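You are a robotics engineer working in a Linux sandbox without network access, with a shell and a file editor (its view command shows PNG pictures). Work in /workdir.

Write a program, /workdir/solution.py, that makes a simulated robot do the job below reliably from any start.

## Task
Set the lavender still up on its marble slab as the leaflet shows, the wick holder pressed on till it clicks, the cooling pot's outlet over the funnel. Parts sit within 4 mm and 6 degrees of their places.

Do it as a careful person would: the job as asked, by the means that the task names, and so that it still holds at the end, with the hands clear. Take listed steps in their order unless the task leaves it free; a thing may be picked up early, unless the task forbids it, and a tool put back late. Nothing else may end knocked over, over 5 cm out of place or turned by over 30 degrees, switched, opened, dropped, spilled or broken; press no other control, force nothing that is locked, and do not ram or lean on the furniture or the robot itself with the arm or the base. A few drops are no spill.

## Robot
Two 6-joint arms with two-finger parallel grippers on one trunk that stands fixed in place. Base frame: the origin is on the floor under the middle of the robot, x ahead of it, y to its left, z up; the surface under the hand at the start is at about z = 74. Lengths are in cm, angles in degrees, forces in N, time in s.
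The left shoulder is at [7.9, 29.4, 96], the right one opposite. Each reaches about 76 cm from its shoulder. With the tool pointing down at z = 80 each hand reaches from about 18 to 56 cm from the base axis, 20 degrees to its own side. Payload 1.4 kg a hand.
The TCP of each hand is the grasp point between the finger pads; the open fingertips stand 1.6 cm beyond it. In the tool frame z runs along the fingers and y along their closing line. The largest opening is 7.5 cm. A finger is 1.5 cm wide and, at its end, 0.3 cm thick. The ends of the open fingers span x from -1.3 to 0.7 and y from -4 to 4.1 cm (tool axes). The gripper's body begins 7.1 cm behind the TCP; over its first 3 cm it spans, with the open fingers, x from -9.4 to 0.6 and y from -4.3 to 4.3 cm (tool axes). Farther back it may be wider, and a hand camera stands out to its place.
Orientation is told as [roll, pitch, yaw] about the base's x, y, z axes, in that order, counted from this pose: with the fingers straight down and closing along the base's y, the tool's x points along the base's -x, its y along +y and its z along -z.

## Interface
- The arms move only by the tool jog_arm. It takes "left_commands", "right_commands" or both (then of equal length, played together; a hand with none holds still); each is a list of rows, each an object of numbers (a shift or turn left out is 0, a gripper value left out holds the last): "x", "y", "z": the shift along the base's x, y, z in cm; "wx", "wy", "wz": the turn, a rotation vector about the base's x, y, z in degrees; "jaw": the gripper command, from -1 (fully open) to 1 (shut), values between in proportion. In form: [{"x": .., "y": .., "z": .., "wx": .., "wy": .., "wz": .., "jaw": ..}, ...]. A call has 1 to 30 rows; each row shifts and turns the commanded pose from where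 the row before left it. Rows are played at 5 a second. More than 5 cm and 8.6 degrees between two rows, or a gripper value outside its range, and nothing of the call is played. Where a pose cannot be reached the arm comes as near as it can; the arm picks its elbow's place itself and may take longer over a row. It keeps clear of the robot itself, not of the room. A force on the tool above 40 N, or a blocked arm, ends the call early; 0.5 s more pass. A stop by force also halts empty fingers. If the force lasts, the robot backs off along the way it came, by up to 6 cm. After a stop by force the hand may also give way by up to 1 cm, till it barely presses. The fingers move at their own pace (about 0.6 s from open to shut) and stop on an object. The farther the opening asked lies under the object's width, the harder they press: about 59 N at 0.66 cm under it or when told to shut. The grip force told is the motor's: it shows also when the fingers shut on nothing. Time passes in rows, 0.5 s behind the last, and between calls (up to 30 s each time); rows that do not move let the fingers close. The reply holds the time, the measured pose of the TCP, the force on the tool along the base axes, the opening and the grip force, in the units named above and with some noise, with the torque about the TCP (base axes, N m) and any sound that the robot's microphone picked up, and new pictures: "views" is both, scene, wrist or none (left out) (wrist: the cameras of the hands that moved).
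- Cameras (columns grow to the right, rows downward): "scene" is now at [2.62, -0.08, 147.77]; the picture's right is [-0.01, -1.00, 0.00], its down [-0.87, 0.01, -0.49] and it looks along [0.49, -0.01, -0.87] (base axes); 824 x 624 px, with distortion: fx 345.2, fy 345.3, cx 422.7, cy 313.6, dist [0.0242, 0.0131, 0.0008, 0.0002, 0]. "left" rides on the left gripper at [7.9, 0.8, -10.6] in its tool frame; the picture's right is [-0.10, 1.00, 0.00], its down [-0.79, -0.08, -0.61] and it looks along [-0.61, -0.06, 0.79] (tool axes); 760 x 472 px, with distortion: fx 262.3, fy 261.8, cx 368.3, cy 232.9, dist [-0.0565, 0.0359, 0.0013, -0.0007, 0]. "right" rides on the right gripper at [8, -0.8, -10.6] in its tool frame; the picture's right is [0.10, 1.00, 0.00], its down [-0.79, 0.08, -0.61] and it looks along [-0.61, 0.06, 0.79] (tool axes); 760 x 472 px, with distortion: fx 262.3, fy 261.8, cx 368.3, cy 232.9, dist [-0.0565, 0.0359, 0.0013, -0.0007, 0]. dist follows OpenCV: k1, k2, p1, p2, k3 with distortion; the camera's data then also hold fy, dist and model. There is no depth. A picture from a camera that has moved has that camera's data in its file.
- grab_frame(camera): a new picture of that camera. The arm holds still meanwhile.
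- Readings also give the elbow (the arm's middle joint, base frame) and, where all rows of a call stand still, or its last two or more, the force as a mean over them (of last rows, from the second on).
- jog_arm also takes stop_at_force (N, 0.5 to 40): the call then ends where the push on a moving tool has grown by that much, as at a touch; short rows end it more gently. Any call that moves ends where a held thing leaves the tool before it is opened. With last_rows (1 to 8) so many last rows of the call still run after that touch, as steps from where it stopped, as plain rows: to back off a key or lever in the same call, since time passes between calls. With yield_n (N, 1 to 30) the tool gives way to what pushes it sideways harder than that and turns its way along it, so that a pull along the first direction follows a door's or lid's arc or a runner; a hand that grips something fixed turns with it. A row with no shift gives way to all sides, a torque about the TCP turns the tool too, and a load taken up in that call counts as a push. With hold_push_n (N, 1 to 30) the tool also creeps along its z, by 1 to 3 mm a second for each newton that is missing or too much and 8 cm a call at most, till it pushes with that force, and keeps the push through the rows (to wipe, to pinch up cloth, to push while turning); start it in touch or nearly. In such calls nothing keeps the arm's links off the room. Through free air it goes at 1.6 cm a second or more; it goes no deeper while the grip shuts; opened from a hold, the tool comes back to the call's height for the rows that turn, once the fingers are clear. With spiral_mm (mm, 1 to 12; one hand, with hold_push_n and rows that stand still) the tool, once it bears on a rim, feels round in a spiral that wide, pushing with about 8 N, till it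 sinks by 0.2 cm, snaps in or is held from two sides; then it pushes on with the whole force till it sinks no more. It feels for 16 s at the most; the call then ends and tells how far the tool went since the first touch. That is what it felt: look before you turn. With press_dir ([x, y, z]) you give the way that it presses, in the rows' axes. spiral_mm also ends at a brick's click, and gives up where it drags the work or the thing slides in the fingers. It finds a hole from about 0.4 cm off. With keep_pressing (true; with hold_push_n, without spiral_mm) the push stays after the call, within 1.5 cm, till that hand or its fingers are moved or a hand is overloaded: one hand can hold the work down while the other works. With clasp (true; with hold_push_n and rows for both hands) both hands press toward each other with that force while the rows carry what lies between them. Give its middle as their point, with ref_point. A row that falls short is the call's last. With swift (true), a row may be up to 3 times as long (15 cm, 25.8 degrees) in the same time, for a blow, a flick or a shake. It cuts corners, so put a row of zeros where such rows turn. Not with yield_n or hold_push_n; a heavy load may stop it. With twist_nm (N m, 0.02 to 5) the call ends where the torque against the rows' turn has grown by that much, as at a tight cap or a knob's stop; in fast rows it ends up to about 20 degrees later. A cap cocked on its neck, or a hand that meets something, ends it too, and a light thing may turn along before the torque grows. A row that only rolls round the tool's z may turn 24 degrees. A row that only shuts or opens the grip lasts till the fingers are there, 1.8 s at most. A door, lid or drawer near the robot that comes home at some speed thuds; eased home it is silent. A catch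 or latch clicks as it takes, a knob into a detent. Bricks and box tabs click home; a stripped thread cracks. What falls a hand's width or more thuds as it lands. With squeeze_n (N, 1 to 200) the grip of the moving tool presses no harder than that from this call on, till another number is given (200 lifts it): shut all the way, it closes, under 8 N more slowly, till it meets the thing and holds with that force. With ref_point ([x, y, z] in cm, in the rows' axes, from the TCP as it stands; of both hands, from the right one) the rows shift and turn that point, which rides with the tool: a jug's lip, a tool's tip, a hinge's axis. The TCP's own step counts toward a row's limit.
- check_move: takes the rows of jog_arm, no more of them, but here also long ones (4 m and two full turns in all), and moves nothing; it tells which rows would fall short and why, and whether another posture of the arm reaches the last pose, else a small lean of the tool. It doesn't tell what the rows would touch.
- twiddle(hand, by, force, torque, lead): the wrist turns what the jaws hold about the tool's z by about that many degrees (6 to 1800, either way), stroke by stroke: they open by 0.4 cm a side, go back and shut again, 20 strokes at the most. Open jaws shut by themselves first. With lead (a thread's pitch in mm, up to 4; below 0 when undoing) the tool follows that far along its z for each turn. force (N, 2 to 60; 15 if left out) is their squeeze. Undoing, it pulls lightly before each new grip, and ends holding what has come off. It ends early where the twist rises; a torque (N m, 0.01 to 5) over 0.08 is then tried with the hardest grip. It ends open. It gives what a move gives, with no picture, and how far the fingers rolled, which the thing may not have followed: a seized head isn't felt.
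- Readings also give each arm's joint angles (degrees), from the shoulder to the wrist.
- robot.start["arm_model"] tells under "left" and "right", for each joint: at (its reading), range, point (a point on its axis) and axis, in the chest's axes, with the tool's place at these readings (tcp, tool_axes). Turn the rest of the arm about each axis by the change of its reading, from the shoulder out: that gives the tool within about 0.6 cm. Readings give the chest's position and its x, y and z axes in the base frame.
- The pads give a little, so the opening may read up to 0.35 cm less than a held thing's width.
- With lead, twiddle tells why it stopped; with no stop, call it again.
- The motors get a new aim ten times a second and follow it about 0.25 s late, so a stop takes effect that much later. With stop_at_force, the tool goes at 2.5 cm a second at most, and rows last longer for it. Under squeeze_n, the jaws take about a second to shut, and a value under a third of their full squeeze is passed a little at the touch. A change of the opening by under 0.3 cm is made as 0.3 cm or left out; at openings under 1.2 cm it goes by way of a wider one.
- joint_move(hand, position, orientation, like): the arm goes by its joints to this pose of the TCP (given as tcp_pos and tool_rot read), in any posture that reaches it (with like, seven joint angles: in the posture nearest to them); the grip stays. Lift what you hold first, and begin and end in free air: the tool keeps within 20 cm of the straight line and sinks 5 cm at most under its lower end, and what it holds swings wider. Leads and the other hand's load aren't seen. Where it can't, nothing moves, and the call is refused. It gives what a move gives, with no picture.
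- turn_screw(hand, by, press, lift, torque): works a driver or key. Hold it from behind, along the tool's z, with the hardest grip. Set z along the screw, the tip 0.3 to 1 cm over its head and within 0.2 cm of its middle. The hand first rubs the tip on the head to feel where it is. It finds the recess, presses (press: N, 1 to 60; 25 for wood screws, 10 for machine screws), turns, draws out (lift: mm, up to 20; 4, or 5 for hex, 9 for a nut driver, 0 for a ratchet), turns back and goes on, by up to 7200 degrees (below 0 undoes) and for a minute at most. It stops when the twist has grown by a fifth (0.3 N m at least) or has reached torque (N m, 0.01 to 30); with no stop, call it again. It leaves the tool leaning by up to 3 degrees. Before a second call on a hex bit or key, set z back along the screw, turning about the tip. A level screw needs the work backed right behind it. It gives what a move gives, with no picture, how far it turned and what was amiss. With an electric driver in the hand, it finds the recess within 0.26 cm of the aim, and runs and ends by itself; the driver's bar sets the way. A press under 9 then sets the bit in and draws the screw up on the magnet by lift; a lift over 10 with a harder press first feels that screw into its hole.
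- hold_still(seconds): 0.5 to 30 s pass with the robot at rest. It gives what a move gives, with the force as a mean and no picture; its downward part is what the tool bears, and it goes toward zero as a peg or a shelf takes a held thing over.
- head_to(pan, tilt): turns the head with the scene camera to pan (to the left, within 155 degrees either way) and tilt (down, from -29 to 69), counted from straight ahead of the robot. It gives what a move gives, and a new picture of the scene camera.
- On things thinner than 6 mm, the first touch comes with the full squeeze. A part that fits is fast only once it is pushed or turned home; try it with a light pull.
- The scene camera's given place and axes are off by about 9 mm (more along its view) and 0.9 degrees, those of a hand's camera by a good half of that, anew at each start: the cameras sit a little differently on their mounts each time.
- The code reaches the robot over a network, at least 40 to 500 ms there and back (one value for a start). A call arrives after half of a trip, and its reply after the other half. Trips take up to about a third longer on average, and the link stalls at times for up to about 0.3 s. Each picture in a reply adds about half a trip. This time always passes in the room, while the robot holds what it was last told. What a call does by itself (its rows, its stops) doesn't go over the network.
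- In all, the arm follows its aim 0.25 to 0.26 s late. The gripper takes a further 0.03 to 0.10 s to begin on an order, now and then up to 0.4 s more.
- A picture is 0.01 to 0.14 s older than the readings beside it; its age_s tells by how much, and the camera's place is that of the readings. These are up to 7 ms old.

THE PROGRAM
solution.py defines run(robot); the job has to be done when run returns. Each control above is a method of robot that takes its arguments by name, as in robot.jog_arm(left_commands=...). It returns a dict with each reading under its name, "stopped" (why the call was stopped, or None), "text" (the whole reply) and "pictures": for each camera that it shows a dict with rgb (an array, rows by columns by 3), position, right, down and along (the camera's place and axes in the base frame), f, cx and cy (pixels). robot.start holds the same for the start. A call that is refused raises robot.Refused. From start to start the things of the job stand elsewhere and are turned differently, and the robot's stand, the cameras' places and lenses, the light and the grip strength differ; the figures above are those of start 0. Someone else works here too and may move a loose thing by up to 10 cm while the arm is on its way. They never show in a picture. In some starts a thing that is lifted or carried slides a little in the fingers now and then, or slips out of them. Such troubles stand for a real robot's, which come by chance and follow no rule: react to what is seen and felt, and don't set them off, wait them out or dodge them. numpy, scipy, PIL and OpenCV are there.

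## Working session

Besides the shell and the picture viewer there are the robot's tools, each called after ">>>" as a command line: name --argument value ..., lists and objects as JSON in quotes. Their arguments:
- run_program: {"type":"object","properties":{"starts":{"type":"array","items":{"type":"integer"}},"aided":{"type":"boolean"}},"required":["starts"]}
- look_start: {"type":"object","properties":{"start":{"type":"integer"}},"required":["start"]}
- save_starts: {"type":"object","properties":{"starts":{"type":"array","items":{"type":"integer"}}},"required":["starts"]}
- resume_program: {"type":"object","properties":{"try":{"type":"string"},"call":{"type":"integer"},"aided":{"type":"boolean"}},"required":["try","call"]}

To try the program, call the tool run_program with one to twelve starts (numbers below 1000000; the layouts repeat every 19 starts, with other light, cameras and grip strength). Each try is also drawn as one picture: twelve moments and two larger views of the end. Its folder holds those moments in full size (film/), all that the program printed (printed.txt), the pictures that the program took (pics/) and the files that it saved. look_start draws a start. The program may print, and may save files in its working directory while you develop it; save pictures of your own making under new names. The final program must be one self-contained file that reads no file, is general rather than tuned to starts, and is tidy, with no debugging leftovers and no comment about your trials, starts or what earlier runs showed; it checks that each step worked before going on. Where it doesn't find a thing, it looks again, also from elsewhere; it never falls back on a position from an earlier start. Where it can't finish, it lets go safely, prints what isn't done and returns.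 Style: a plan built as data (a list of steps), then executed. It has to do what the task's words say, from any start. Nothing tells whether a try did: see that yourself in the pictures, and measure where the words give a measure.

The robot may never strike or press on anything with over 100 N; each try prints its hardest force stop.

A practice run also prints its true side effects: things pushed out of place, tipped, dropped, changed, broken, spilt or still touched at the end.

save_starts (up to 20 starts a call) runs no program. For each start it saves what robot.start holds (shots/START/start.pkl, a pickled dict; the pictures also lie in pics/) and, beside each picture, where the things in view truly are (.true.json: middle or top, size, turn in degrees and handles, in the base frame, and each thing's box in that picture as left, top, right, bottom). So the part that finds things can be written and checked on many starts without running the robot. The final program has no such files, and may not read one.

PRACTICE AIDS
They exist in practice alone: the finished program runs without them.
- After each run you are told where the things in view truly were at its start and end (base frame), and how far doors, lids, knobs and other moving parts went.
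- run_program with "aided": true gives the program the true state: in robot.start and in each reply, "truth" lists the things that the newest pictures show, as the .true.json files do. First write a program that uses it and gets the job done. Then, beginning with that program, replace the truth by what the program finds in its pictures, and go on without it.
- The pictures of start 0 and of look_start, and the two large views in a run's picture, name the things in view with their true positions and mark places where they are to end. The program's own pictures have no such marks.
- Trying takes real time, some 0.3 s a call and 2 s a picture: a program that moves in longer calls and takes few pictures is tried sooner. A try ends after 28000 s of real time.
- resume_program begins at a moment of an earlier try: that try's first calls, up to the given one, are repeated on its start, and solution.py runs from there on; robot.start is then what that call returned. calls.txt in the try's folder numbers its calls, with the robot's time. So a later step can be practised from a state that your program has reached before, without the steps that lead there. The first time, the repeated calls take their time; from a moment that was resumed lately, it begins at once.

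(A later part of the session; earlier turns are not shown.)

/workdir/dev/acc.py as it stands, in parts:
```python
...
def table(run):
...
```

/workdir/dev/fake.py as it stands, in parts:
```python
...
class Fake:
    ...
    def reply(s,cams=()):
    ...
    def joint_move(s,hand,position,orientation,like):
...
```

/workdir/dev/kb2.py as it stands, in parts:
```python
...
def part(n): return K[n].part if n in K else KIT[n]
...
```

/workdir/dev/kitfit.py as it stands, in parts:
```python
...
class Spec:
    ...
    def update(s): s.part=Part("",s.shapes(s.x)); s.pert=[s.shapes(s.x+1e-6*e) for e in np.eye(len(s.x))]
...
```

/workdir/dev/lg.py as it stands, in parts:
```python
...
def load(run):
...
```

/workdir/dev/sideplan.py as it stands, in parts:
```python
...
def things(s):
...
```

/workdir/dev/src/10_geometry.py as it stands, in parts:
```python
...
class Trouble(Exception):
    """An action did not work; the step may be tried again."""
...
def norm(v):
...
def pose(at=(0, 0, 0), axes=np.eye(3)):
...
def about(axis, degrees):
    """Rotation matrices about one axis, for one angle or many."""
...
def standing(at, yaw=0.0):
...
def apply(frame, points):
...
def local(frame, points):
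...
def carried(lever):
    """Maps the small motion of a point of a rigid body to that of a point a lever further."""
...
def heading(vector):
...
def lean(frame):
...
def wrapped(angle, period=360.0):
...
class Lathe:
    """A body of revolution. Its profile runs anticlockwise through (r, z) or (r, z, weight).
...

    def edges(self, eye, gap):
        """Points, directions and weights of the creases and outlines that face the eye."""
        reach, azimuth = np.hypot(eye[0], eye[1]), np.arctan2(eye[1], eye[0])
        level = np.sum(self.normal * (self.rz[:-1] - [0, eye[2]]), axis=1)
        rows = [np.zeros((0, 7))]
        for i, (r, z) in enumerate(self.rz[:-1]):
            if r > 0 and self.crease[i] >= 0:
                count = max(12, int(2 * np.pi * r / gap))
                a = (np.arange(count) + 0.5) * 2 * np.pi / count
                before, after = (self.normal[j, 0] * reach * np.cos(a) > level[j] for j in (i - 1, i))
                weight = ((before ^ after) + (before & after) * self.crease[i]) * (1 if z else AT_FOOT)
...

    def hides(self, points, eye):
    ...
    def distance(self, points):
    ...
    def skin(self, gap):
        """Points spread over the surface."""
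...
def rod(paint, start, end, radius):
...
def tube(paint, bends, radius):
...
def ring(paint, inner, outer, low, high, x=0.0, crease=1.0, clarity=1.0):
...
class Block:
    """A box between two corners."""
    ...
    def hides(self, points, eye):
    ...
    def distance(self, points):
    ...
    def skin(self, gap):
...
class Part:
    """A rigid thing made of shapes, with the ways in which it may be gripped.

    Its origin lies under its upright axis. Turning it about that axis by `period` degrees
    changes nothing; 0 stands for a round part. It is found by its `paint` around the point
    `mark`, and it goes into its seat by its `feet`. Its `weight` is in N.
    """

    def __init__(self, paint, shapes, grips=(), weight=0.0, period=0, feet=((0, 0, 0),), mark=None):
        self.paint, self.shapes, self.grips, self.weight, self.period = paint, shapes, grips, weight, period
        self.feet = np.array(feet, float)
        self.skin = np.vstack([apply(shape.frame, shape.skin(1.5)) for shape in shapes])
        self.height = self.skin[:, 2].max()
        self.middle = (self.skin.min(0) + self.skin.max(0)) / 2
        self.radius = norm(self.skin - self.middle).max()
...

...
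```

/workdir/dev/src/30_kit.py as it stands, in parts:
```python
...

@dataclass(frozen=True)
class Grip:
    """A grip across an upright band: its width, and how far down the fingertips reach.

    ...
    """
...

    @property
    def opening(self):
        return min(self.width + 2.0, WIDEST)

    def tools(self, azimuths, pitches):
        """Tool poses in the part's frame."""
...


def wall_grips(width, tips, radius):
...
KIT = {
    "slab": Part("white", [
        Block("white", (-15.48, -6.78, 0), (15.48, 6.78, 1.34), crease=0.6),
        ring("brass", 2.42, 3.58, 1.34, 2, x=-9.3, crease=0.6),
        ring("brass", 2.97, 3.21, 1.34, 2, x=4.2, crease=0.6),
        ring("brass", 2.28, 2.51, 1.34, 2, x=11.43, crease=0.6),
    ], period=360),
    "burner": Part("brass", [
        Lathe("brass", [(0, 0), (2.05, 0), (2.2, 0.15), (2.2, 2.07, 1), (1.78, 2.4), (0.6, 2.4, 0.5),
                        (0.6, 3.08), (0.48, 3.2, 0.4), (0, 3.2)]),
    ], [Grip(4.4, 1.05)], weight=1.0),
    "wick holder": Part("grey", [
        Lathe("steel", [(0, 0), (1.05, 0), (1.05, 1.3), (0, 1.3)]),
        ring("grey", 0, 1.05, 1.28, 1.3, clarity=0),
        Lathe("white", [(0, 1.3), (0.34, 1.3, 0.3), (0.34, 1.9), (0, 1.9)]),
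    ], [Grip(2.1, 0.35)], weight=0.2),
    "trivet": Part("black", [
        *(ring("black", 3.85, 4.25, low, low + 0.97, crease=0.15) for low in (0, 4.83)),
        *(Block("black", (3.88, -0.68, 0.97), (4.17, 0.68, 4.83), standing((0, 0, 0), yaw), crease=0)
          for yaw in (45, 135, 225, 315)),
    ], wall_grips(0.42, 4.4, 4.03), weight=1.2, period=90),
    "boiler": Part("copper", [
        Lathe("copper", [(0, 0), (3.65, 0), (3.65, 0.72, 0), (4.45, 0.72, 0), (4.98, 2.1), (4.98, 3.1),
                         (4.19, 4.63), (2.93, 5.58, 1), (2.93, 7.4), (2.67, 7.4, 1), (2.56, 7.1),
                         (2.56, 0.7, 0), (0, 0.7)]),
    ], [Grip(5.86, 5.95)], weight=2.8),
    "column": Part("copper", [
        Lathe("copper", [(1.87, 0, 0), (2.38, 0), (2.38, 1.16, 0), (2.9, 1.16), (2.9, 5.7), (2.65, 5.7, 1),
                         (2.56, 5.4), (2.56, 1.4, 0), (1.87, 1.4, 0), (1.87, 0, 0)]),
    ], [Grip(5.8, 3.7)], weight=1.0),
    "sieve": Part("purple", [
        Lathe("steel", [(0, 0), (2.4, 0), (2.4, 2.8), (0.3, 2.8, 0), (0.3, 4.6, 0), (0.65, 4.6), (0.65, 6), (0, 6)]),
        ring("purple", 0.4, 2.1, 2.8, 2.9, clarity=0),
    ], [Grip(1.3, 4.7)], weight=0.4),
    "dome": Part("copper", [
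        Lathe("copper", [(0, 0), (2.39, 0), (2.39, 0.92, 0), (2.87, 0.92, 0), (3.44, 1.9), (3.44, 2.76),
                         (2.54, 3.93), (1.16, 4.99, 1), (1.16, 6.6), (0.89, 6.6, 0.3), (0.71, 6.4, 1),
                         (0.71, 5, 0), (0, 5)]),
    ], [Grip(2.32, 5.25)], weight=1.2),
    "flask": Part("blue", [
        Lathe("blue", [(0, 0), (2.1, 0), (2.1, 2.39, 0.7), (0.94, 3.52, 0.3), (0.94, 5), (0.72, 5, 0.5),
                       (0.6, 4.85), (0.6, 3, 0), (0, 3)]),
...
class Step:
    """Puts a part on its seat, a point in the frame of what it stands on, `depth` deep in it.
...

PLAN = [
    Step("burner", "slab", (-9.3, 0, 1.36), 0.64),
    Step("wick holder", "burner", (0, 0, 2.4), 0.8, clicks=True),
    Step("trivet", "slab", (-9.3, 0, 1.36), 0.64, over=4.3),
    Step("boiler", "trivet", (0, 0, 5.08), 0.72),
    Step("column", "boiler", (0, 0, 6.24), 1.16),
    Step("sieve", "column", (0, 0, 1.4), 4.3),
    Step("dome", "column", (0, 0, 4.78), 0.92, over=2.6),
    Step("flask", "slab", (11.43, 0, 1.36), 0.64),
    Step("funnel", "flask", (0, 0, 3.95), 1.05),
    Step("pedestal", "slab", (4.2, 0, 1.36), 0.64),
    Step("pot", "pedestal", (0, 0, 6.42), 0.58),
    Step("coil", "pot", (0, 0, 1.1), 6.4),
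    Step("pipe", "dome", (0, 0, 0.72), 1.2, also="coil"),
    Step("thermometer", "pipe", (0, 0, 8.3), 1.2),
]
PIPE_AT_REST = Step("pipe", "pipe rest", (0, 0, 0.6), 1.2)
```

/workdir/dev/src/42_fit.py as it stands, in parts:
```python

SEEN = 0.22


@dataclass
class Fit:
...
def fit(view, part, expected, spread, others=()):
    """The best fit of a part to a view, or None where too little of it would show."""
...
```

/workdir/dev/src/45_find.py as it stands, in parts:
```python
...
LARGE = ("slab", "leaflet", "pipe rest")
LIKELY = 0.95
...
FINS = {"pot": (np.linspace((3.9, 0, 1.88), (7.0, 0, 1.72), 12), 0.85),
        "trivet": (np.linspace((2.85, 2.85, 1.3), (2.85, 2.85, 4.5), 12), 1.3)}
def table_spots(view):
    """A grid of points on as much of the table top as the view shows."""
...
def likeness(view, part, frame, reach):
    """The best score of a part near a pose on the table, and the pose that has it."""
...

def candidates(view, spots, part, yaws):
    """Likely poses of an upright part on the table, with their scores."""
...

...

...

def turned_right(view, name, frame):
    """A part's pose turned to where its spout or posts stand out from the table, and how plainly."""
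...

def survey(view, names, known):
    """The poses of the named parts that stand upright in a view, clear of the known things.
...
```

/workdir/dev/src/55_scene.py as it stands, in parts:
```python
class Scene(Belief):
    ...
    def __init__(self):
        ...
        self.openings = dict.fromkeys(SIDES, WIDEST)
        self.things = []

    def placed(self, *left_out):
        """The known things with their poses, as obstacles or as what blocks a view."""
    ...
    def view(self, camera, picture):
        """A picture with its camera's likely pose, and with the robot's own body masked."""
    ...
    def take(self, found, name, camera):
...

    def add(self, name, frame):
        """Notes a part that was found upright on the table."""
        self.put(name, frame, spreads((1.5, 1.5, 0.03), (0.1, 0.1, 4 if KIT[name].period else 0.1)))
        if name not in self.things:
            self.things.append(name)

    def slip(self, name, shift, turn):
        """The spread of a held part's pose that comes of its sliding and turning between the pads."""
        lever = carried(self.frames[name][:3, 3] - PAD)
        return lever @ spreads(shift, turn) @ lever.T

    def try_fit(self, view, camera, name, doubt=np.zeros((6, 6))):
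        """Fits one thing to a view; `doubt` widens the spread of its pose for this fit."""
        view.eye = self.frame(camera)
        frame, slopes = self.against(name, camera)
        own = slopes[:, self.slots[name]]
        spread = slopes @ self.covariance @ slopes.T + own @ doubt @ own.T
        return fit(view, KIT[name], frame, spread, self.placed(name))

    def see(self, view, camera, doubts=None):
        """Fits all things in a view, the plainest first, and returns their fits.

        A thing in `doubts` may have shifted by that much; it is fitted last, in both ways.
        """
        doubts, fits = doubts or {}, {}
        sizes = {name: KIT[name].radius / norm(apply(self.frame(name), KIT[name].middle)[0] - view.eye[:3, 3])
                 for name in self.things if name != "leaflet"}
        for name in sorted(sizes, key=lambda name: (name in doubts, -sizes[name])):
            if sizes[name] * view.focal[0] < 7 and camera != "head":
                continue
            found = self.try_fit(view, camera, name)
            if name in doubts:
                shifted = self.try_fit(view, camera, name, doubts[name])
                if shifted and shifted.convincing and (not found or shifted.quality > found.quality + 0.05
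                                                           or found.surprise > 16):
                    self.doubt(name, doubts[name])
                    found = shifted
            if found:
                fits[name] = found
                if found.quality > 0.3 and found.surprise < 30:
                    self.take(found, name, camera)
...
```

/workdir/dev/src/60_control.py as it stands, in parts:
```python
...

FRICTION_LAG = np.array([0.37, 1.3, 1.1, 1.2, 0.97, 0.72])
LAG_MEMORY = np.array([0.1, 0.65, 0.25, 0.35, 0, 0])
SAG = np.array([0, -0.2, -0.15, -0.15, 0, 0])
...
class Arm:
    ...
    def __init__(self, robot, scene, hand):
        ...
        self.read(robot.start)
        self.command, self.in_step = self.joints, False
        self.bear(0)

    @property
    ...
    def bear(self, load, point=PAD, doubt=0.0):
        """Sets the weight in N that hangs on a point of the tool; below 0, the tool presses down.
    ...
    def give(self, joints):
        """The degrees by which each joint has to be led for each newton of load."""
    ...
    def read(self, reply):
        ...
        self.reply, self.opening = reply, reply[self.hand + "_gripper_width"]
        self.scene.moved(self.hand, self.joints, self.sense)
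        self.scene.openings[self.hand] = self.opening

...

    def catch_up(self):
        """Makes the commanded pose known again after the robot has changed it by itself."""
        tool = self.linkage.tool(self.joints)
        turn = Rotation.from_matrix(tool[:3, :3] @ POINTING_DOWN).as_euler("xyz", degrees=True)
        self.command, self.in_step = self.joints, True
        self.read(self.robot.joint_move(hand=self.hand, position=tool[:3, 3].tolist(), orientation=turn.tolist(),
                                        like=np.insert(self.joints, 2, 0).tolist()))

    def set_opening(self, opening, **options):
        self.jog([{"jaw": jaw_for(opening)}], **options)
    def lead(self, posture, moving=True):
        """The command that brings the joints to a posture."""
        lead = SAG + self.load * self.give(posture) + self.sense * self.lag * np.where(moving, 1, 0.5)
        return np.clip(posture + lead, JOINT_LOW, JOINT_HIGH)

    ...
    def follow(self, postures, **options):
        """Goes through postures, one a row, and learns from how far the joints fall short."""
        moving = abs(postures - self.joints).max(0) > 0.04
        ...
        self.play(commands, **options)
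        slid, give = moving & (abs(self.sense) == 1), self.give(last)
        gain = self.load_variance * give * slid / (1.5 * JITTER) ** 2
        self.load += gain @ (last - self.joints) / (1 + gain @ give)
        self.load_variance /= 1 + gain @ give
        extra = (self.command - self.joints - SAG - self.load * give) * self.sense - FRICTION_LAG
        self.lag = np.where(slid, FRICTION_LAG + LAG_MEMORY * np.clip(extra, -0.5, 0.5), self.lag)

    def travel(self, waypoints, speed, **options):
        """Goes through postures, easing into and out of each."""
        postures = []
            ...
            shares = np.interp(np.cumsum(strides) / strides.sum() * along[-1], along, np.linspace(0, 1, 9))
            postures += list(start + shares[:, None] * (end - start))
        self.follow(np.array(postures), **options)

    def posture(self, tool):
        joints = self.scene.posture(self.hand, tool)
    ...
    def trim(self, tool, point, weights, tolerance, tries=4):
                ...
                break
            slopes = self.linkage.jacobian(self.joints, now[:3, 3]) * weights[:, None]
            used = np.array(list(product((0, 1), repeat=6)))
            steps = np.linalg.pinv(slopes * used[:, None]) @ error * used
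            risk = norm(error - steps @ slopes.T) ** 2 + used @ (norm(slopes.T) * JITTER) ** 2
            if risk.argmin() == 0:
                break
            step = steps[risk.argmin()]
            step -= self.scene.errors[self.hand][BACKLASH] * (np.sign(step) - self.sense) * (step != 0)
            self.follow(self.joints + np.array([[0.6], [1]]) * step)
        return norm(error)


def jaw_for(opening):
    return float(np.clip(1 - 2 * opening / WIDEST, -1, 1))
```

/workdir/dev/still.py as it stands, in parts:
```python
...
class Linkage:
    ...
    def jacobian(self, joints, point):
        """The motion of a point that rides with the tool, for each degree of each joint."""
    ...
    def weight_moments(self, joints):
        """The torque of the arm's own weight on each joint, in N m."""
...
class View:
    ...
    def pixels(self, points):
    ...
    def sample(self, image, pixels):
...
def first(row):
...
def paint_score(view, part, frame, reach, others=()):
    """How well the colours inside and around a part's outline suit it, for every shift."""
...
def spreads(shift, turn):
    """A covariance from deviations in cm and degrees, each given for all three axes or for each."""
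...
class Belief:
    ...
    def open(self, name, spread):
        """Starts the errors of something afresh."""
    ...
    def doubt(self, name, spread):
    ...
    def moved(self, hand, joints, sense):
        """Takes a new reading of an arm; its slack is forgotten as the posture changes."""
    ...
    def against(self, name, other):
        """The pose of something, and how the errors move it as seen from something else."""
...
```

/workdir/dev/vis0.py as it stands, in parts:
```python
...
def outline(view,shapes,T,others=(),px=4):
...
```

```bash
cd /workdir/dev && cp -r src src_v1 && python - <<'EOF'
import re
def sub(path,old,new,count=1):
    s=open(path).read(); assert s.count(old)>=1,(path,old); open(path,'w').write(s.replace(old,new) if count==0 else s.replace(old,new,count))
g='src/10_geometry.py'
sub(g,'''    changes nothing; 0 stands for a round part. It is found by its `paint` around the point
    `mark`, and it goes into its seat by its `feet`. Its `weight` is in N.
    """

    def __init__(self, paint, shapes, grips=(), weight=0.0, period=0, feet=((0, 0, 0),), mark=None):
        self.paint, self.shapes, self.grips, self.weight, self.period = paint, shapes, grips, weight, period
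        self.feet = np.array(feet, float)
''','''    changes nothing; 0 stands for a round part. It is found by its `paint` around the point
    `mark`, and it goes into its seat by its `feet`. Its `tip` is the point that shows its yaw.
    Its `weight` is in N. If it falls over, it comes to lie at a tilt of `topples` degrees.
    """

    def __init__(self, paint, shapes, grips=(), weight=0.0, period=0, feet=((0, 0, 0),), mark=None, tip=None,
                 topples=None):
        self.paint, self.shapes, self.grips, self.weight, self.period = paint, shapes, grips, weight, period
        self.feet, self.tip, self.topples = np.array(feet, float), tip, topples
''')
sub(g,'''    def edges(self, eye, gap):
        rows = []
        for shape in self.shapes:
            found''','''    def resting(self, tilt=0.0):
        """Its pose on a level top at the origin, with its mark right above that."""
        axes = about((0, 1, 0), tilt)
        lowest = min(apply(pose(axes=axes) @ shape.frame, shape.skin(0.15))[:, 2].min() for shape in self.shapes) if tilt else 0
        return pose(np.r_[-(axes @ self.mark)[:2], -lowest], axes)

    def edges(self, eye, gap):
        rows = []
        for shape in self.shapes:
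            found''')
k='src/30_kit.py'
s=open(k).read(); a=s.index('KIT = {'); b=s.index('@dataclass(frozen=True)\nclass Step')
s=s[:a]+'''KIT = {
    "slab": Part("white", [
        Block("white", (-15.49, -6.78, 0), (15.49, 6.78, 1.33), crease=0.6),
        ring("brass", 2.42, 3.58, 1.33, 2, x=-9.3, crease=0.6),
        ring("brass", 3.0, 3.21, 1.33, 2, x=4.21, crease=0.6),
        ring("brass", 2.32, 2.5, 1.33, 2, x=11.44, crease=0.6),
    ], period=360),
    "burner": Part("brass", [
        Lathe("brass", [(0, 0), (2.03, 0), (2.2, 0.18), (2.2, 2.07, 1), (1.76, 2.4), (0.6, 2.4, 0.5),
                        (0.6, 3.08), (0.48, 3.2, 0.4), (0, 3.2)]),
    ], [Grip(4.4, 1.05)], weight=0.7, topples=90),
    "wick holder": Part("grey", [
        Lathe("steel", [(0, 0), (1.05, 0), (1.05, 1.3), (0, 1.3)]),
        ring("grey", 0, 1.05, 1.28, 1.3, clarity=0),
        Lathe("white", [(0, 1.3), (0.33, 1.3, 0.3), (0.33, 1.9), (0, 1.9)]),
    ], [Grip(2.1, 0.35)], weight=0.1, topples=90),
    "trivet": Part("black", [
        *(ring("black", 3.85, 4.25, low, low + 0.97, crease=0.15) for low in (0, 4.83)),
        *(Block("black", (3.88, -0.68, 0.97), (4.17, 0.68, 4.83), standing((0, 0, 0), yaw), crease=0)
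          for yaw in (45, 135, 225, 315)),
    ], wall_grips(0.5, 4.4, 4.03), weight=1.5, period=90),
    "boiler": Part("copper", [
        Lathe("copper", [(0, 0), (3.6, 0), (3.6, 0.72, 0), (4.45, 0.72, 0), (4.94, 1.98), (4.94, 3.13),
                         (4.21, 4.59), (2.9, 5.58, 1), (2.9, 7.4), (2.65, 7.4, 1), (2.56, 7.1),
                         (2.56, 0.7, 0), (0, 0.7)]),
    ], [Grip(5.85, 5.95)], weight=2.3),
    "column": Part("copper", [
        Lathe("copper", [(1.87, 0, 0), (2.31, 0), (2.31, 1.2, 0), (2.88, 1.2), (2.88, 5.72), (2.64, 5.72, 1),
                         (2.56, 5.4), (2.56, 1.45, 0), (1.87, 1.45, 0), (1.87, 0, 0)]),
    ], [Grip(5.8, 3.7)], weight=0.7, topples=90),
    "sieve": Part("purple", [
        Lathe("steel", [(0, 0), (2.4, 0), (2.4, 2.8), (0.3, 2.8, 0), (0.3, 4.6, 0), (0.65, 4.6), (0.65, 6), (0, 6)]),
        ring("purple", 0.4, 2.1, 2.8, 2.9, clarity=0),
    ], [Grip(1.3, 4.7)], weight=0.4, topples=90),
    "dome": Part("copper", [
        Lathe("copper", [(0, 0), (2.3, 0), (2.3, 1, 0), (2.88, 1, 0), (3.39, 1.84), (3.39, 2.79),
                         (2.53, 3.91), (1.14, 4.98, 1), (1.14, 6.6), (0.83, 6.6, 0.3), (0.69, 6.4, 1),
                         (0.69, 5, 0), (0, 5)]),
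    ], [Grip(2.32, 5.25)], weight=1.0),
    "flask": Part("blue", [
        Lathe("blue", [(0, 0), (1.9, 0), (2.1, 0.24), (2.1, 2.37, 0.7), (0.91, 3.46, 0.3), (0.93, 5), (0.7, 5, 0.5),
                       (0.59, 4.83), (0.59, 3, 0), (0, 3)]),
    ], [Grip(2.0, 3.75, squeeze=22)], weight=0.5, topples=90),
    "funnel": Part("white", [
        Lathe("white", [(0, 0), (0.4, 0), (0.54, 0.22), (0.54, 0.9), (1.8, 2.1, 1), (1.8, 2.92),
                        (1.48, 2.92), (1.48, 2.13, 0.5), (0.15, 1.1), (0, 1.1)]),
    ], [Grip(3.6, 1.7, squeeze=22)], weight=0.1, topples=56),
    "pedestal": Part("walnut", [
        Lathe("walnut", [(0, 0), (2.66, 0), (2.79, 0.18), (2.79, 0.93, 0.7), (1.57, 2.16, 0.3), (1.57, 4.39),
                         (2.79, 5.59, 1), (2.79, 7), (2.23, 7, 0.3), (2.07, 6.8, 0.7), (2.07, 6.41, 0.5), (0, 6.41)]),
    ], [Grip(5.6, 5.4)], weight=0.95, topples=90),
    "pot": Part("copper", [
        Lathe("copper", [(0, 0), (1.9, 0), (1.9, 0.6, 0), (3.42, 0.6), (3.42, 7.2), (3.53, 7.53), (3.2, 7.53, 1),
                         (3.13, 7.2), (3.13, 0.9, 0), (0, 0.9)]),
        *tube("brass", [(3.3, 1.96), (6.9, 1.74), (7.2, 1.45), (7.2, 1)], 0.28),
    ], wall_grips(0.45, 5.7, 3.27), weight=1.3, period=360, mark=(0, 0, 3.8), tip=(6, 0, 2.2)),
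    "coil": Part("copper", [
        Lathe("brass", [(0, 0), (3, 0), (3, 0.28, 0.5), (0, 0.28)]),
        ring("copper", 1.6, 2.45, 0.28, 6.2, clarity=0),
        rod("brass", (0, 0, 6.2), (0, 0, 8.42), 0.48),
        Lathe("brass", [(0, 8.42), (1.14, 8.42), (1.14, 10.5), (0.83, 10.5, 0.3), (0.69, 10.3, 1),
                        (0.69, 9, 0), (0, 9)]),
    ], [Grip(2.3, 8.6)], weight=1.1, topples=95),
    "pipe": Part("copper", [
        Lathe("brass", [(0, 4.7), (0.45, 4.7), (0.57, 4.9), (0.57, 5.88, 0), (1.03, 5.88, 0.3), (1.03, 6.26),
                        (0.77, 6.26, 0), (0.77, 9.48), (0.48, 9.48, 0.5), (0.48, 8.2, 0), (0, 8.2)]),
        Lathe("brass", [(0, 0), (0.45, 0), (0.57, 0.2), (0.57, 1.18, 0), (1.03, 1.18, 0.3), (1.03, 1.7), (0, 1.7)],
              pose((13.52, 0, 0))),
        *tube("copper", [(0.3, 7.16), (4.54, 7.87), (10.32, 6.19), (13.08, 4.68), (13.54, 3.8), (13.52, 1.7)], 0.55),
    ], [Grip(1.6, 7.0), Grip(1.6, 8.15)], weight=1.0, period=360, feet=[(0, 0, 4.7), (13.52, 0, 0)], tip=(14.2, 0, 3)),
    "thermometer": Part("white", [
        Lathe("steel", [(0, 0), (0.16, 0), (0.27, 0.2), (0.27, 1.2, 0), (1.49, 1.2), (1.48, 2.3), (0, 2.3)]),
        ring("white", 0, 1.4, 2.29, 2.31, clarity=0),
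    ], [Grip(3.05, 1.0, squeeze=22)], weight=0.25, topples=42),
    "pipe rest": Part("wood", [
        Block("wood", (-2.25, -7.02, 0), (15.78, 2.0, 1.76), crease=0.5),
        Lathe("wood", [(0, 1.76), (1.27, 1.76, 0), (1.27, 6.48), (0, 6.48)]),
    ], period=360, mark=(6.75, -2.5, 1.76)),
    "leaflet": Part("white", [
        Block("white", (-21, 0, 0.1), (21, 0.3, 30.6), pose(axes=about((1, 0, 0), -29.0))),
        Block("card", (-17, 10, 0), (17, 19.3, 14), clarity=0),
    ], period=360, mark=(0, 3, 5)),
}


'''+s[b:]
a=s.index('PLAN = [')
s=s[:a]+'''PLAN = [
    Step("burner", "slab", (-9.3, 0, 1.36), 0.64),
    Step("wick holder", "burner", (0, 0, 2.4), 0.8, clicks=True),
    Step("trivet", "slab", (-9.3, 0, 1.36), 0.64, over=4.3),
    Step("boiler", "trivet", (0, 0, 5.06), 0.74),
    Step("column", "boiler", (0, 0, 6.19), 1.2),
    Step("sieve", "column", (0, 0, 1.48), 4.25),
    Step("dome", "column", (0, 0, 4.72), 1.0, over=2.8),
    Step("flask", "slab", (11.44, 0, 1.36), 0.64),
    Step("funnel", "flask", (0, 0, 3.82), 1.18),
    Step("pedestal", "slab", (4.21, 0, 1.36), 0.64),
    Step("pot", "pedestal", (0, 0, 6.41), 0.6),
    Step("coil", "pot", (0, 0, 0.92), 6.6),
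    Step("pipe", "dome", (0, 0, 0.7), 1.2, also="coil"),
    Step("thermometer", "pipe", (0, 0, 8.3), 1.2),
]
PIPE_AT_REST = Step("pipe", "pipe rest", (0, 0, 0.6), 1.2)
'''
open(k,'w').write(s.lstrip('\n').join(['\n\n','']))
EOF
python - <<'EOF'
import sys; sys.path.insert(0,'/workdir/dev')
from lg import *
# precise seat heights from the truth's foot/top values
for r in ['012_start0','012_start4','012_start1','012_start3']:
    T={}
    for e in load(r):
        if e[0]=='see': T.update(e[9])
    print(r,{n[:4]:(t['foot_top_z'],t['centre'][2]) for n,t in T.items() if t['foot_top_z'][0]>74.1})
EOF
```

```text
012_start0 {'burn': ([75.4, 78.6], 77.0), 'triv': ([75.4, 81.2], 78.3), 'boil': ([80.4, 87.8], 84.1), 'colu': ([86.6, 92.3], 89.4), 'siev': ([88.1, 94.1], 91.1), 'dome': ([91.2, 98.2], 94.7), 'flas': ([75.4, 80.4], 77.9), 'funn': ([79.2, 82.1], 80.6), 'pede': ([75.4, 82.4], 78.9), 'pot': ([81.8, 89.3], 85.5), 'coil': ([82.7, 93.2], 87.9), 'pipe': ([92.7, 102.5], 97.6), 'wick': ([77.8, 79.7], 78.7)}
012_start4 {'burn': ([75.4, 78.6], 77.0), 'triv': ([75.4, 81.2], 78.3), 'boil': ([80.4, 87.8], 84.1), 'colu': ([86.6, 92.3], 89.4), 'siev': ([88.1, 94.1], 91.1), 'dome': ([91.3, 97.9], 94.6), 'flas': ([75.4, 80.4], 77.9), 'funn': ([79.2, 82.1], 80.6), 'pede': ([75.4, 82.4], 78.9), 'pot': ([81.8, 89.3], 85.5), 'coil': ([82.7, 93.2], 87.9), 'pipe': ([92.0, 101.5], 96.7), 'ther': ([100.3, 102.6], 101.5), 'wick': ([77.8, 79.7], 78.7)}
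012_start1 {'burn': ([75.4, 78.6], 77.0), 'triv': ([75.4, 81.2], 78.3), 'boil': ([80.4, 87.8], 84.1), 'colu': ([86.6, 92.3], 89.4), 'siev': ([88.1, 94.1], 91.1), 'dome': ([91.3, 97.9], 94.6), 'flas': ([75.9, 81.1], 78.5), 'pipe': ([74.6, 84.1], 79.4), 'wick': ([77.8, 79.7], 78.8)}
012_start3 {'burn': ([75.4, 78.6], 77.0), 'triv': ([75.4, 81.2], 78.3), 'boil': ([80.4, 87.8], 84.1), 'colu': ([86.6, 92.3], 89.4), 'siev': ([88.1, 94.1], 91.1), 'dome': ([91.3, 97.9], 94.6), 'flas': ([77.6, 82.6], 80.1), 'pipe': ([74.6, 84.1], 79.4), 'wick': ([77.8, 79.7], 78.7)}
```

```bash
cd /workdir/dev && python - <<'EOF'
def sub(path,old,new,count=1):
    s=open(path).read(); assert s.count(old)>=1,(path,old); open(path,'w').write(s.replace(old,new,count))
sub('src/30_kit.py','(0, 0, 6.19), 1.2)','(0, 0, 6.17), 1.2)')
sub('src/30_kit.py','(0, 0, 8.3), 1.2)','(0, 0, 8.33), 1.15)')
# ---- finding
f='src/45_find.py'
s=open(f).read(); a=s.index('def candidates('); b=s.index('def turned_right(')
s=s[:a]+'''def candidates(view, spots, part, rest, yaws):
    """Likely poses of a part that rests on the table in a given way, with their scores."""
    if not len(spots):
        return []
    spacing = np.clip(0.55 * part.radius, 2, 10)
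    scale = view.focal[0] / np.median(norm(spots - view.eye[:3, 3]))
    paint = cv2.GaussianBlur(view.paint(part.paint), (0, 0), 0.25 * min(part.radius, 15) * scale + 0.5)
    amounts = view.sample(paint, view.pixels(spots + apply(rest, part.mark)))
    seeds = []
    while amounts.max() > 0.2 and len(seeds) < 30:
        seeds.append(spots[amounts.argmax()])
        amounts[norm(spots - seeds[-1]) < 1.5 * spacing] = 0

    def best(frame, turns, reach):
        mark = apply(frame, part.mark)[0]
        turned = standing(mark, np.array(turns, float)) @ pose(-mark) @ frame
        return max((likeness(view, part, each, reach) for each in turned), key=first)

    reach = min(int(0.9 * spacing * scale), REACH)
    found = sorted((best(pose(seed) @ rest, yaws, reach) for seed in seeds), key=first)[-8:]
    if len(yaws) > 1:
        found = [best(frame, (-8, -4, 0, 4, 8), reach // 2 + 1) for _, frame in found]
    return [best(frame, (-4, -2, 0, 2, 4) if len(yaws) > 1 else (0,), reach // 2 + 1) for _, frame in found]


def ways_to_rest(name, fallen):
    """The poses in which a part may rest on the table, each with the yaws to try."""
    part = KIT[name]
    if name == "leaflet":
        yield part.resting(), range(-120, -59, 12)
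    else:
        yield part.resting(), range(0, part.period or 1, 20 if name in LARGE else part.period // 3 or 1)
    if fallen and part.topples:
        yield part.resting(part.topples), range(0, 360, 24)


'''+s[b:]
a=s.index('def survey(')
s=s[:a]+'''def on_its_rest(view, rest):
    """The pose of the pipe, which can turn about the post of its rest."""
    frames = rest @ standing(PIPE_AT_REST.seat, np.array(PIPE_TURNS, float))
    scores = [likeness(view, KIT["pipe"], frame, 3)[0] for frame in frames]
    return frames[np.argmax(scores + 0.3 * np.equal(PIPE_TURNS, 0))]


def survey(view, names, known, fallen=()):
    """The poses of the named parts on the table in a view, clear of the known things.

    The large things are found first. The small parts then share the likely places out.
    Those that have `fallen` may also lie on their sides.
    """
    spots, found = table_spots(view), {}
    eye = view.eye[:3, 3]

    def free(points):
        keep = np.ones(len(points), bool)
        for name, frame in {**known, **found}.items():
            keep &= ~KIT[name].hides(local(frame, points), local(frame, eye))
            keep &= KIT[name].distance(local(frame, points * (1, 1, 0) + (TABLE + 0.7) * UP)) > 0.5
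        return keep

    def share_out(group):
        places, scores, frames = [], np.zeros((len(group), 16 * len(group))), {}
        open_spots = spots[free(spots + UP)]
        for row, name in enumerate(group):
            for rest, yaws in ways_to_rest(name, name in fallen):
                for score, frame in candidates(view, open_spots, KIT[name], rest, yaws):
                    mark = apply(frame, KIT[name].mark)
                    column = next((k for k, at in enumerate(places) if norm((at - mark)[0, :2]) < 2.8), len(places))
                    places += [mark] * (column == len(places))
                    if score > max(scores[row, column], LIKELY * (0.6 if name == "leaflet" else 1)) and free(mark)[0]:
                        scores[row, column], frames[row, column] = score, frame
        found.update({group[row]: frames[row, column] for row, column in zip(*linear_sum_assignment(-scores))
                      if (row, column) in frames})

    for name in LARGE:
        if name in names:
            share_out([name])
    if "pipe" in names and "pipe rest" in {**known, **found}:
        found["pipe"] = on_its_rest(view, {**known, **found}["pipe rest"])
    share_out([name for name in names if name not in (*LARGE, "pipe")])
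    for name in found.keys() & FINS.keys():
        found[name] = turned_right(view, name, found[name])[0]
    return found
'''
open(f,'w').write(s)
sub('src/30_kit.py','PIPE_AT_REST = Step("pipe", "pipe rest", (0, 0, 0.6), 1.2)\n','PIPE_AT_REST = Step("pipe", "pipe rest", (0, 0, 0.6), 1.2)\nPIPE_TURNS = (0, 20, -40, 40, -60, 60, -90, 90, 120, -120)\n')
# ---- fit
f='src/42_fit.py'
sub(f,'''SEEN = 0.22


''','')
sub(f,'''    @property
    def convincing(self):
        return self.quality > SEEN

''','')
# ---- scene
f='src/55_scene.py'
s=open(f).read(); a=s.index('    def add(self')
s=s[:a]+'''    def add(self, name, frame):
        """Notes a part that was found on the table."""
        turn = (3, 3, 8) if lean(frame) > 1 else (0.1, 0.1, 4 if KIT[name].period else 0.1)
        self.put(name, frame, spreads((1.5, 1.5, 0.03 * turn[0] + 0.03), turn))
        self.things.append(name)
        if name in FINS:
            self.unsure[name] = 0.0

    def lose(self, name):
        """Forgets a thing that is no longer where it was."""
        self.carriers[name] = None
        self.unsure.pop(name, None)
        self.things = [other for other in self.things if other != name]

    def slip(self, name, sink, shift, swing, tilt):
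        """The spread of a held part's pose: it may sink and shift, swing about the closing line and tilt."""
        spread, up = spreads(shift, (tilt, swing, tilt)), self.frame(self.carriers[name])[2, :3]
        spread[:3, :3] += sink ** 2 * np.outer(up, up)
        lever = carried(self.frames[name][:3, 3] - PAD)
        return lever @ spread @ lever.T

    def try_fit(self, view, camera, name, doubt=np.zeros((6, 6))):
        """Fits one thing to a view; `doubt` widens the spread of its pose for this fit."""
        view.eye = self.frame(camera)
        frame, slopes = self.against(name, camera)
        own = slopes[:, self.slots[name]]
        spread = slopes @ self.covariance @ slopes.T + own @ doubt @ own.T
        return fit(view, KIT[name], frame, spread, self.placed(name))

    def presence(self, name, found):
        """How plainly a thing shows where it was fitted, by its edges and its colours."""
        return found.quality + 0.4 * paint_score(found.outline.view, KIT[name], found.frame, 2, self.placed(name)).max()

    def check_yaws(self, view):
        """Turns nearly round parts to the yaw that the plainest view so far has shown."""
        for name, plainest in list(self.unsure.items()):
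            frame, plain = turned_right(view, name, self.frame(name))
            turn = wrapped(heading(frame[:3, 0]) - heading(self.frame(name)[:3, 0]), KIT[name].period)
            if plain > plainest + 0.02 and abs(turn) > 10:
                self.frames[name] = frame
                self.doubt(name, spreads(0, (0, 0, 5)))
            self.unsure[name] = max(plain, plainest)
            if plain > 0.25:
                del self.unsure[name]

    def see(self, view, camera, doubts=None):
        """Fits all things in a view, the plainest first, and returns their fits.

        A thing in `doubts` may have shifted by that much; it is fitted last, in both ways.
        """
        doubts, fits = doubts or {}, {}
        sizes = {name: KIT[name].radius / norm(apply(self.frame(name), KIT[name].middle)[0] - view.eye[:3, 3])
                 for name in self.things if name != "leaflet"}
        for name in sorted(sizes, key=lambda name: (name in doubts, -sizes[name])):
            if sizes[name] * view.focal[0] < 7 and camera != "head":
                continue
            found = self.try_fit(view, camera, name)
            if name in doubts:
                shifted = self.try_fit(view, camera, name, doubts[name])
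                if shifted and shifted.quality > 0.25 and (not found or shifted.merit > found.merit + 0.05):
                    self.doubt(name, doubts[name])
                    found = shifted
            if found:
                fits[name] = found
                if found.quality > (0.25 if name in doubts else 0.3) and found.surprise < 30:
                    self.take(found, name, camera)
        view.eye = self.frame(camera)
        self.check_yaws(view)
        return fits
'''
s=s.replace('''        self.things = []
''','''        self.things, self.unsure = [], {}

    @property
    def missing(self):
        return [name for name in KIT if name not in self.things]
''')
open(f,'w').write(s)
# ---- control
f='src/60_control.py'
s=open(f).read(); a=s.index('FRICTION_LAG ='); b=s.index('    @property\n    def tool')
s=s[:a]+'''# Degrees by which each joint trails its command, and how that grows with the N m that it bears.
FRICTION_LAG = np.array([0.365, 0.4, 0.6, 1.05, 1.01, 0.79])
LAG_PER_MOMENT = np.array([0, 0.135, 0.079, 0.13, 0, 0])
SAG_PER_MOMENT = np.array([0, -0.029, -0.04, -0.025, 0, 0])
STICTION = np.array([0.12, 0.17, 0.22, 0.11, 0.14, 0.11])
STIFFNESS = np.radians([80, 80, 80, 10, 10, 10])
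JITTER = np.array([0.125, 0.096, 0.165, 0.112, 0.177, 0.104])
COMMAND_NOISE = spreads(0.07, 0.13)
ROW_KEYS = ("x", "y", "z", "wx", "wy", "wz")


class Arm:
    """Drives one arm to joint readings, leading each joint by the lag of its friction and its load."""

    def __init__(self, robot, scene, hand):
        self.robot, self.scene, self.hand, self.linkage = robot, scene, hand, LINKAGES[hand]
        self.sense, self.lag, self.clicked = np.zeros(6), FRICTION_LAG, False
        self.read(robot.start)
        self.command = self.joints
        self.bear(0)

'''+s[b:]
open(f,'w').write(s)
sub(f,'''        self.scene.moved(self.hand, self.joints, self.sense)
''','''        self.clicked |= any(sound in str(reply.get("heard")) for sound in ("snap", "click"))
        self.scene.moved(self.hand, self.joints, self.sense)
''')
sub(f,'''            self.command, self.in_step = self.joints, False
            raise Trouble(f"the {self.hand} arm was stopped: {self.reply['stopped']}")
''','''            self.command = self.joints
            raise Trouble(self.reply["stopped"])
''')
s=open(f).read(); a=s.index('    def catch_up'); b=s.index('    def set_opening')
s=s[:a]+'''    def catch_up(self):
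        """Gives the last command anew, since a stop of either arm resets the commands of both."""
        tool = self.linkage.tool(self.command)
        turn = Rotation.from_matrix(tool[:3, :3] @ POINTING_DOWN).as_euler("xyz", degrees=True)
        with suppress(self.robot.Refused):
            self.read(self.robot.joint_move(hand=self.hand, position=tool[:3, 3].tolist(), orientation=turn.tolist(),
                                            like=np.insert(self.command, 2, 0).tolist()))

'''+s[b:]
open(f,'w').write(s)
sub(f,'''        lead = SAG + self.load * self.give(posture) + self.sense * self.lag * np.where(moving, 1, 0.5)
''','''        moments, bent = self.linkage.weight_moments(posture), self.load * self.give(posture)
        lag = self.lag + LAG_PER_MOMENT * abs(moments - bent * STIFFNESS)
        lead = SAG_PER_MOMENT * moments + bent + self.sense * lag * np.where(moving, 1, 0.25)
''')
sub(f,'''        """Goes through postures, one a row, and learns from how far the joints fall short."""''','''        """Goes through postures, one a row, and learns the load from how far the joints fall short."""''')
sub(f,'''        slid, give = moving & (abs(self.sense) == 1), self.give(last)
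        gain = self.load_variance * give * slid / (1.5 * JITTER) ** 2
''','''        give = self.give(last)
        gain = self.load_variance * give * moving * (abs(self.sense) == 1) / (2 * JITTER) ** 2
''')
sub(f,'''        extra = (self.command - self.joints - SAG - self.load * give) * self.sense - FRICTION_LAG
        self.lag = np.where(slid, FRICTION_LAG + LAG_MEMORY * np.clip(extra, -0.5, 0.5), self.lag)
''','')
sub(f,'''        """Goes through postures, easing into and out of each."""''','''        """Goes through postures in free air, easing into and out of each, and learns the joints' lag."""''')
sub(f,'''            postures += list(start + shares[:, None] * (end - start))
        self.follow(np.array(postures), **options)
''','''            postures += list(start + shares[:, None] * (end - start))
        self.follow(np.array(postures), **options)
        self.lag = self.lag + 0.12 * (abs(end - start) > 2) * np.clip((end - self.joints) * self.sense, -0.5, 0.5)
''')
s=open(f).read(); a=s.index('            slopes = self.linkage.jacobian(self.joints, now'); b=s.index('        return norm(error)')
s=s[:a]+'''            used = np.array(list(product((0, 1), repeat=6)))
            slopes = self.linkage.jacobian(self.joints, now[:3, 3]) * weights[:, None] * used[:, None]
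            steps = np.linalg.pinv(slopes) @ error * used
            inverse = np.linalg.inv(self.linkage.jacobian(self.joints, self.tool[:3, 3]))
            noise = np.diag(JITTER ** 2) + inverse @ COMMAND_NOISE @ inverse.T
            risk = norm(error - np.einsum("nab,nb->na", slopes, steps)) ** 2 + np.einsum("nab,bc,nac->n", slopes, noise, slopes)
            if risk.argmin() == 0:
                break
            step = steps[risk.argmin()]
            step -= self.scene.errors[self.hand][BACKLASH] * (np.sign(step) - self.sense) * (step != 0)
            self.follow(self.joints + np.array([[0.6], [1]]) * (step + STICTION * np.sign(step)))
'''+s[b:]
open(f,'w').write(s)
EOF
```

```text
(no output)
```

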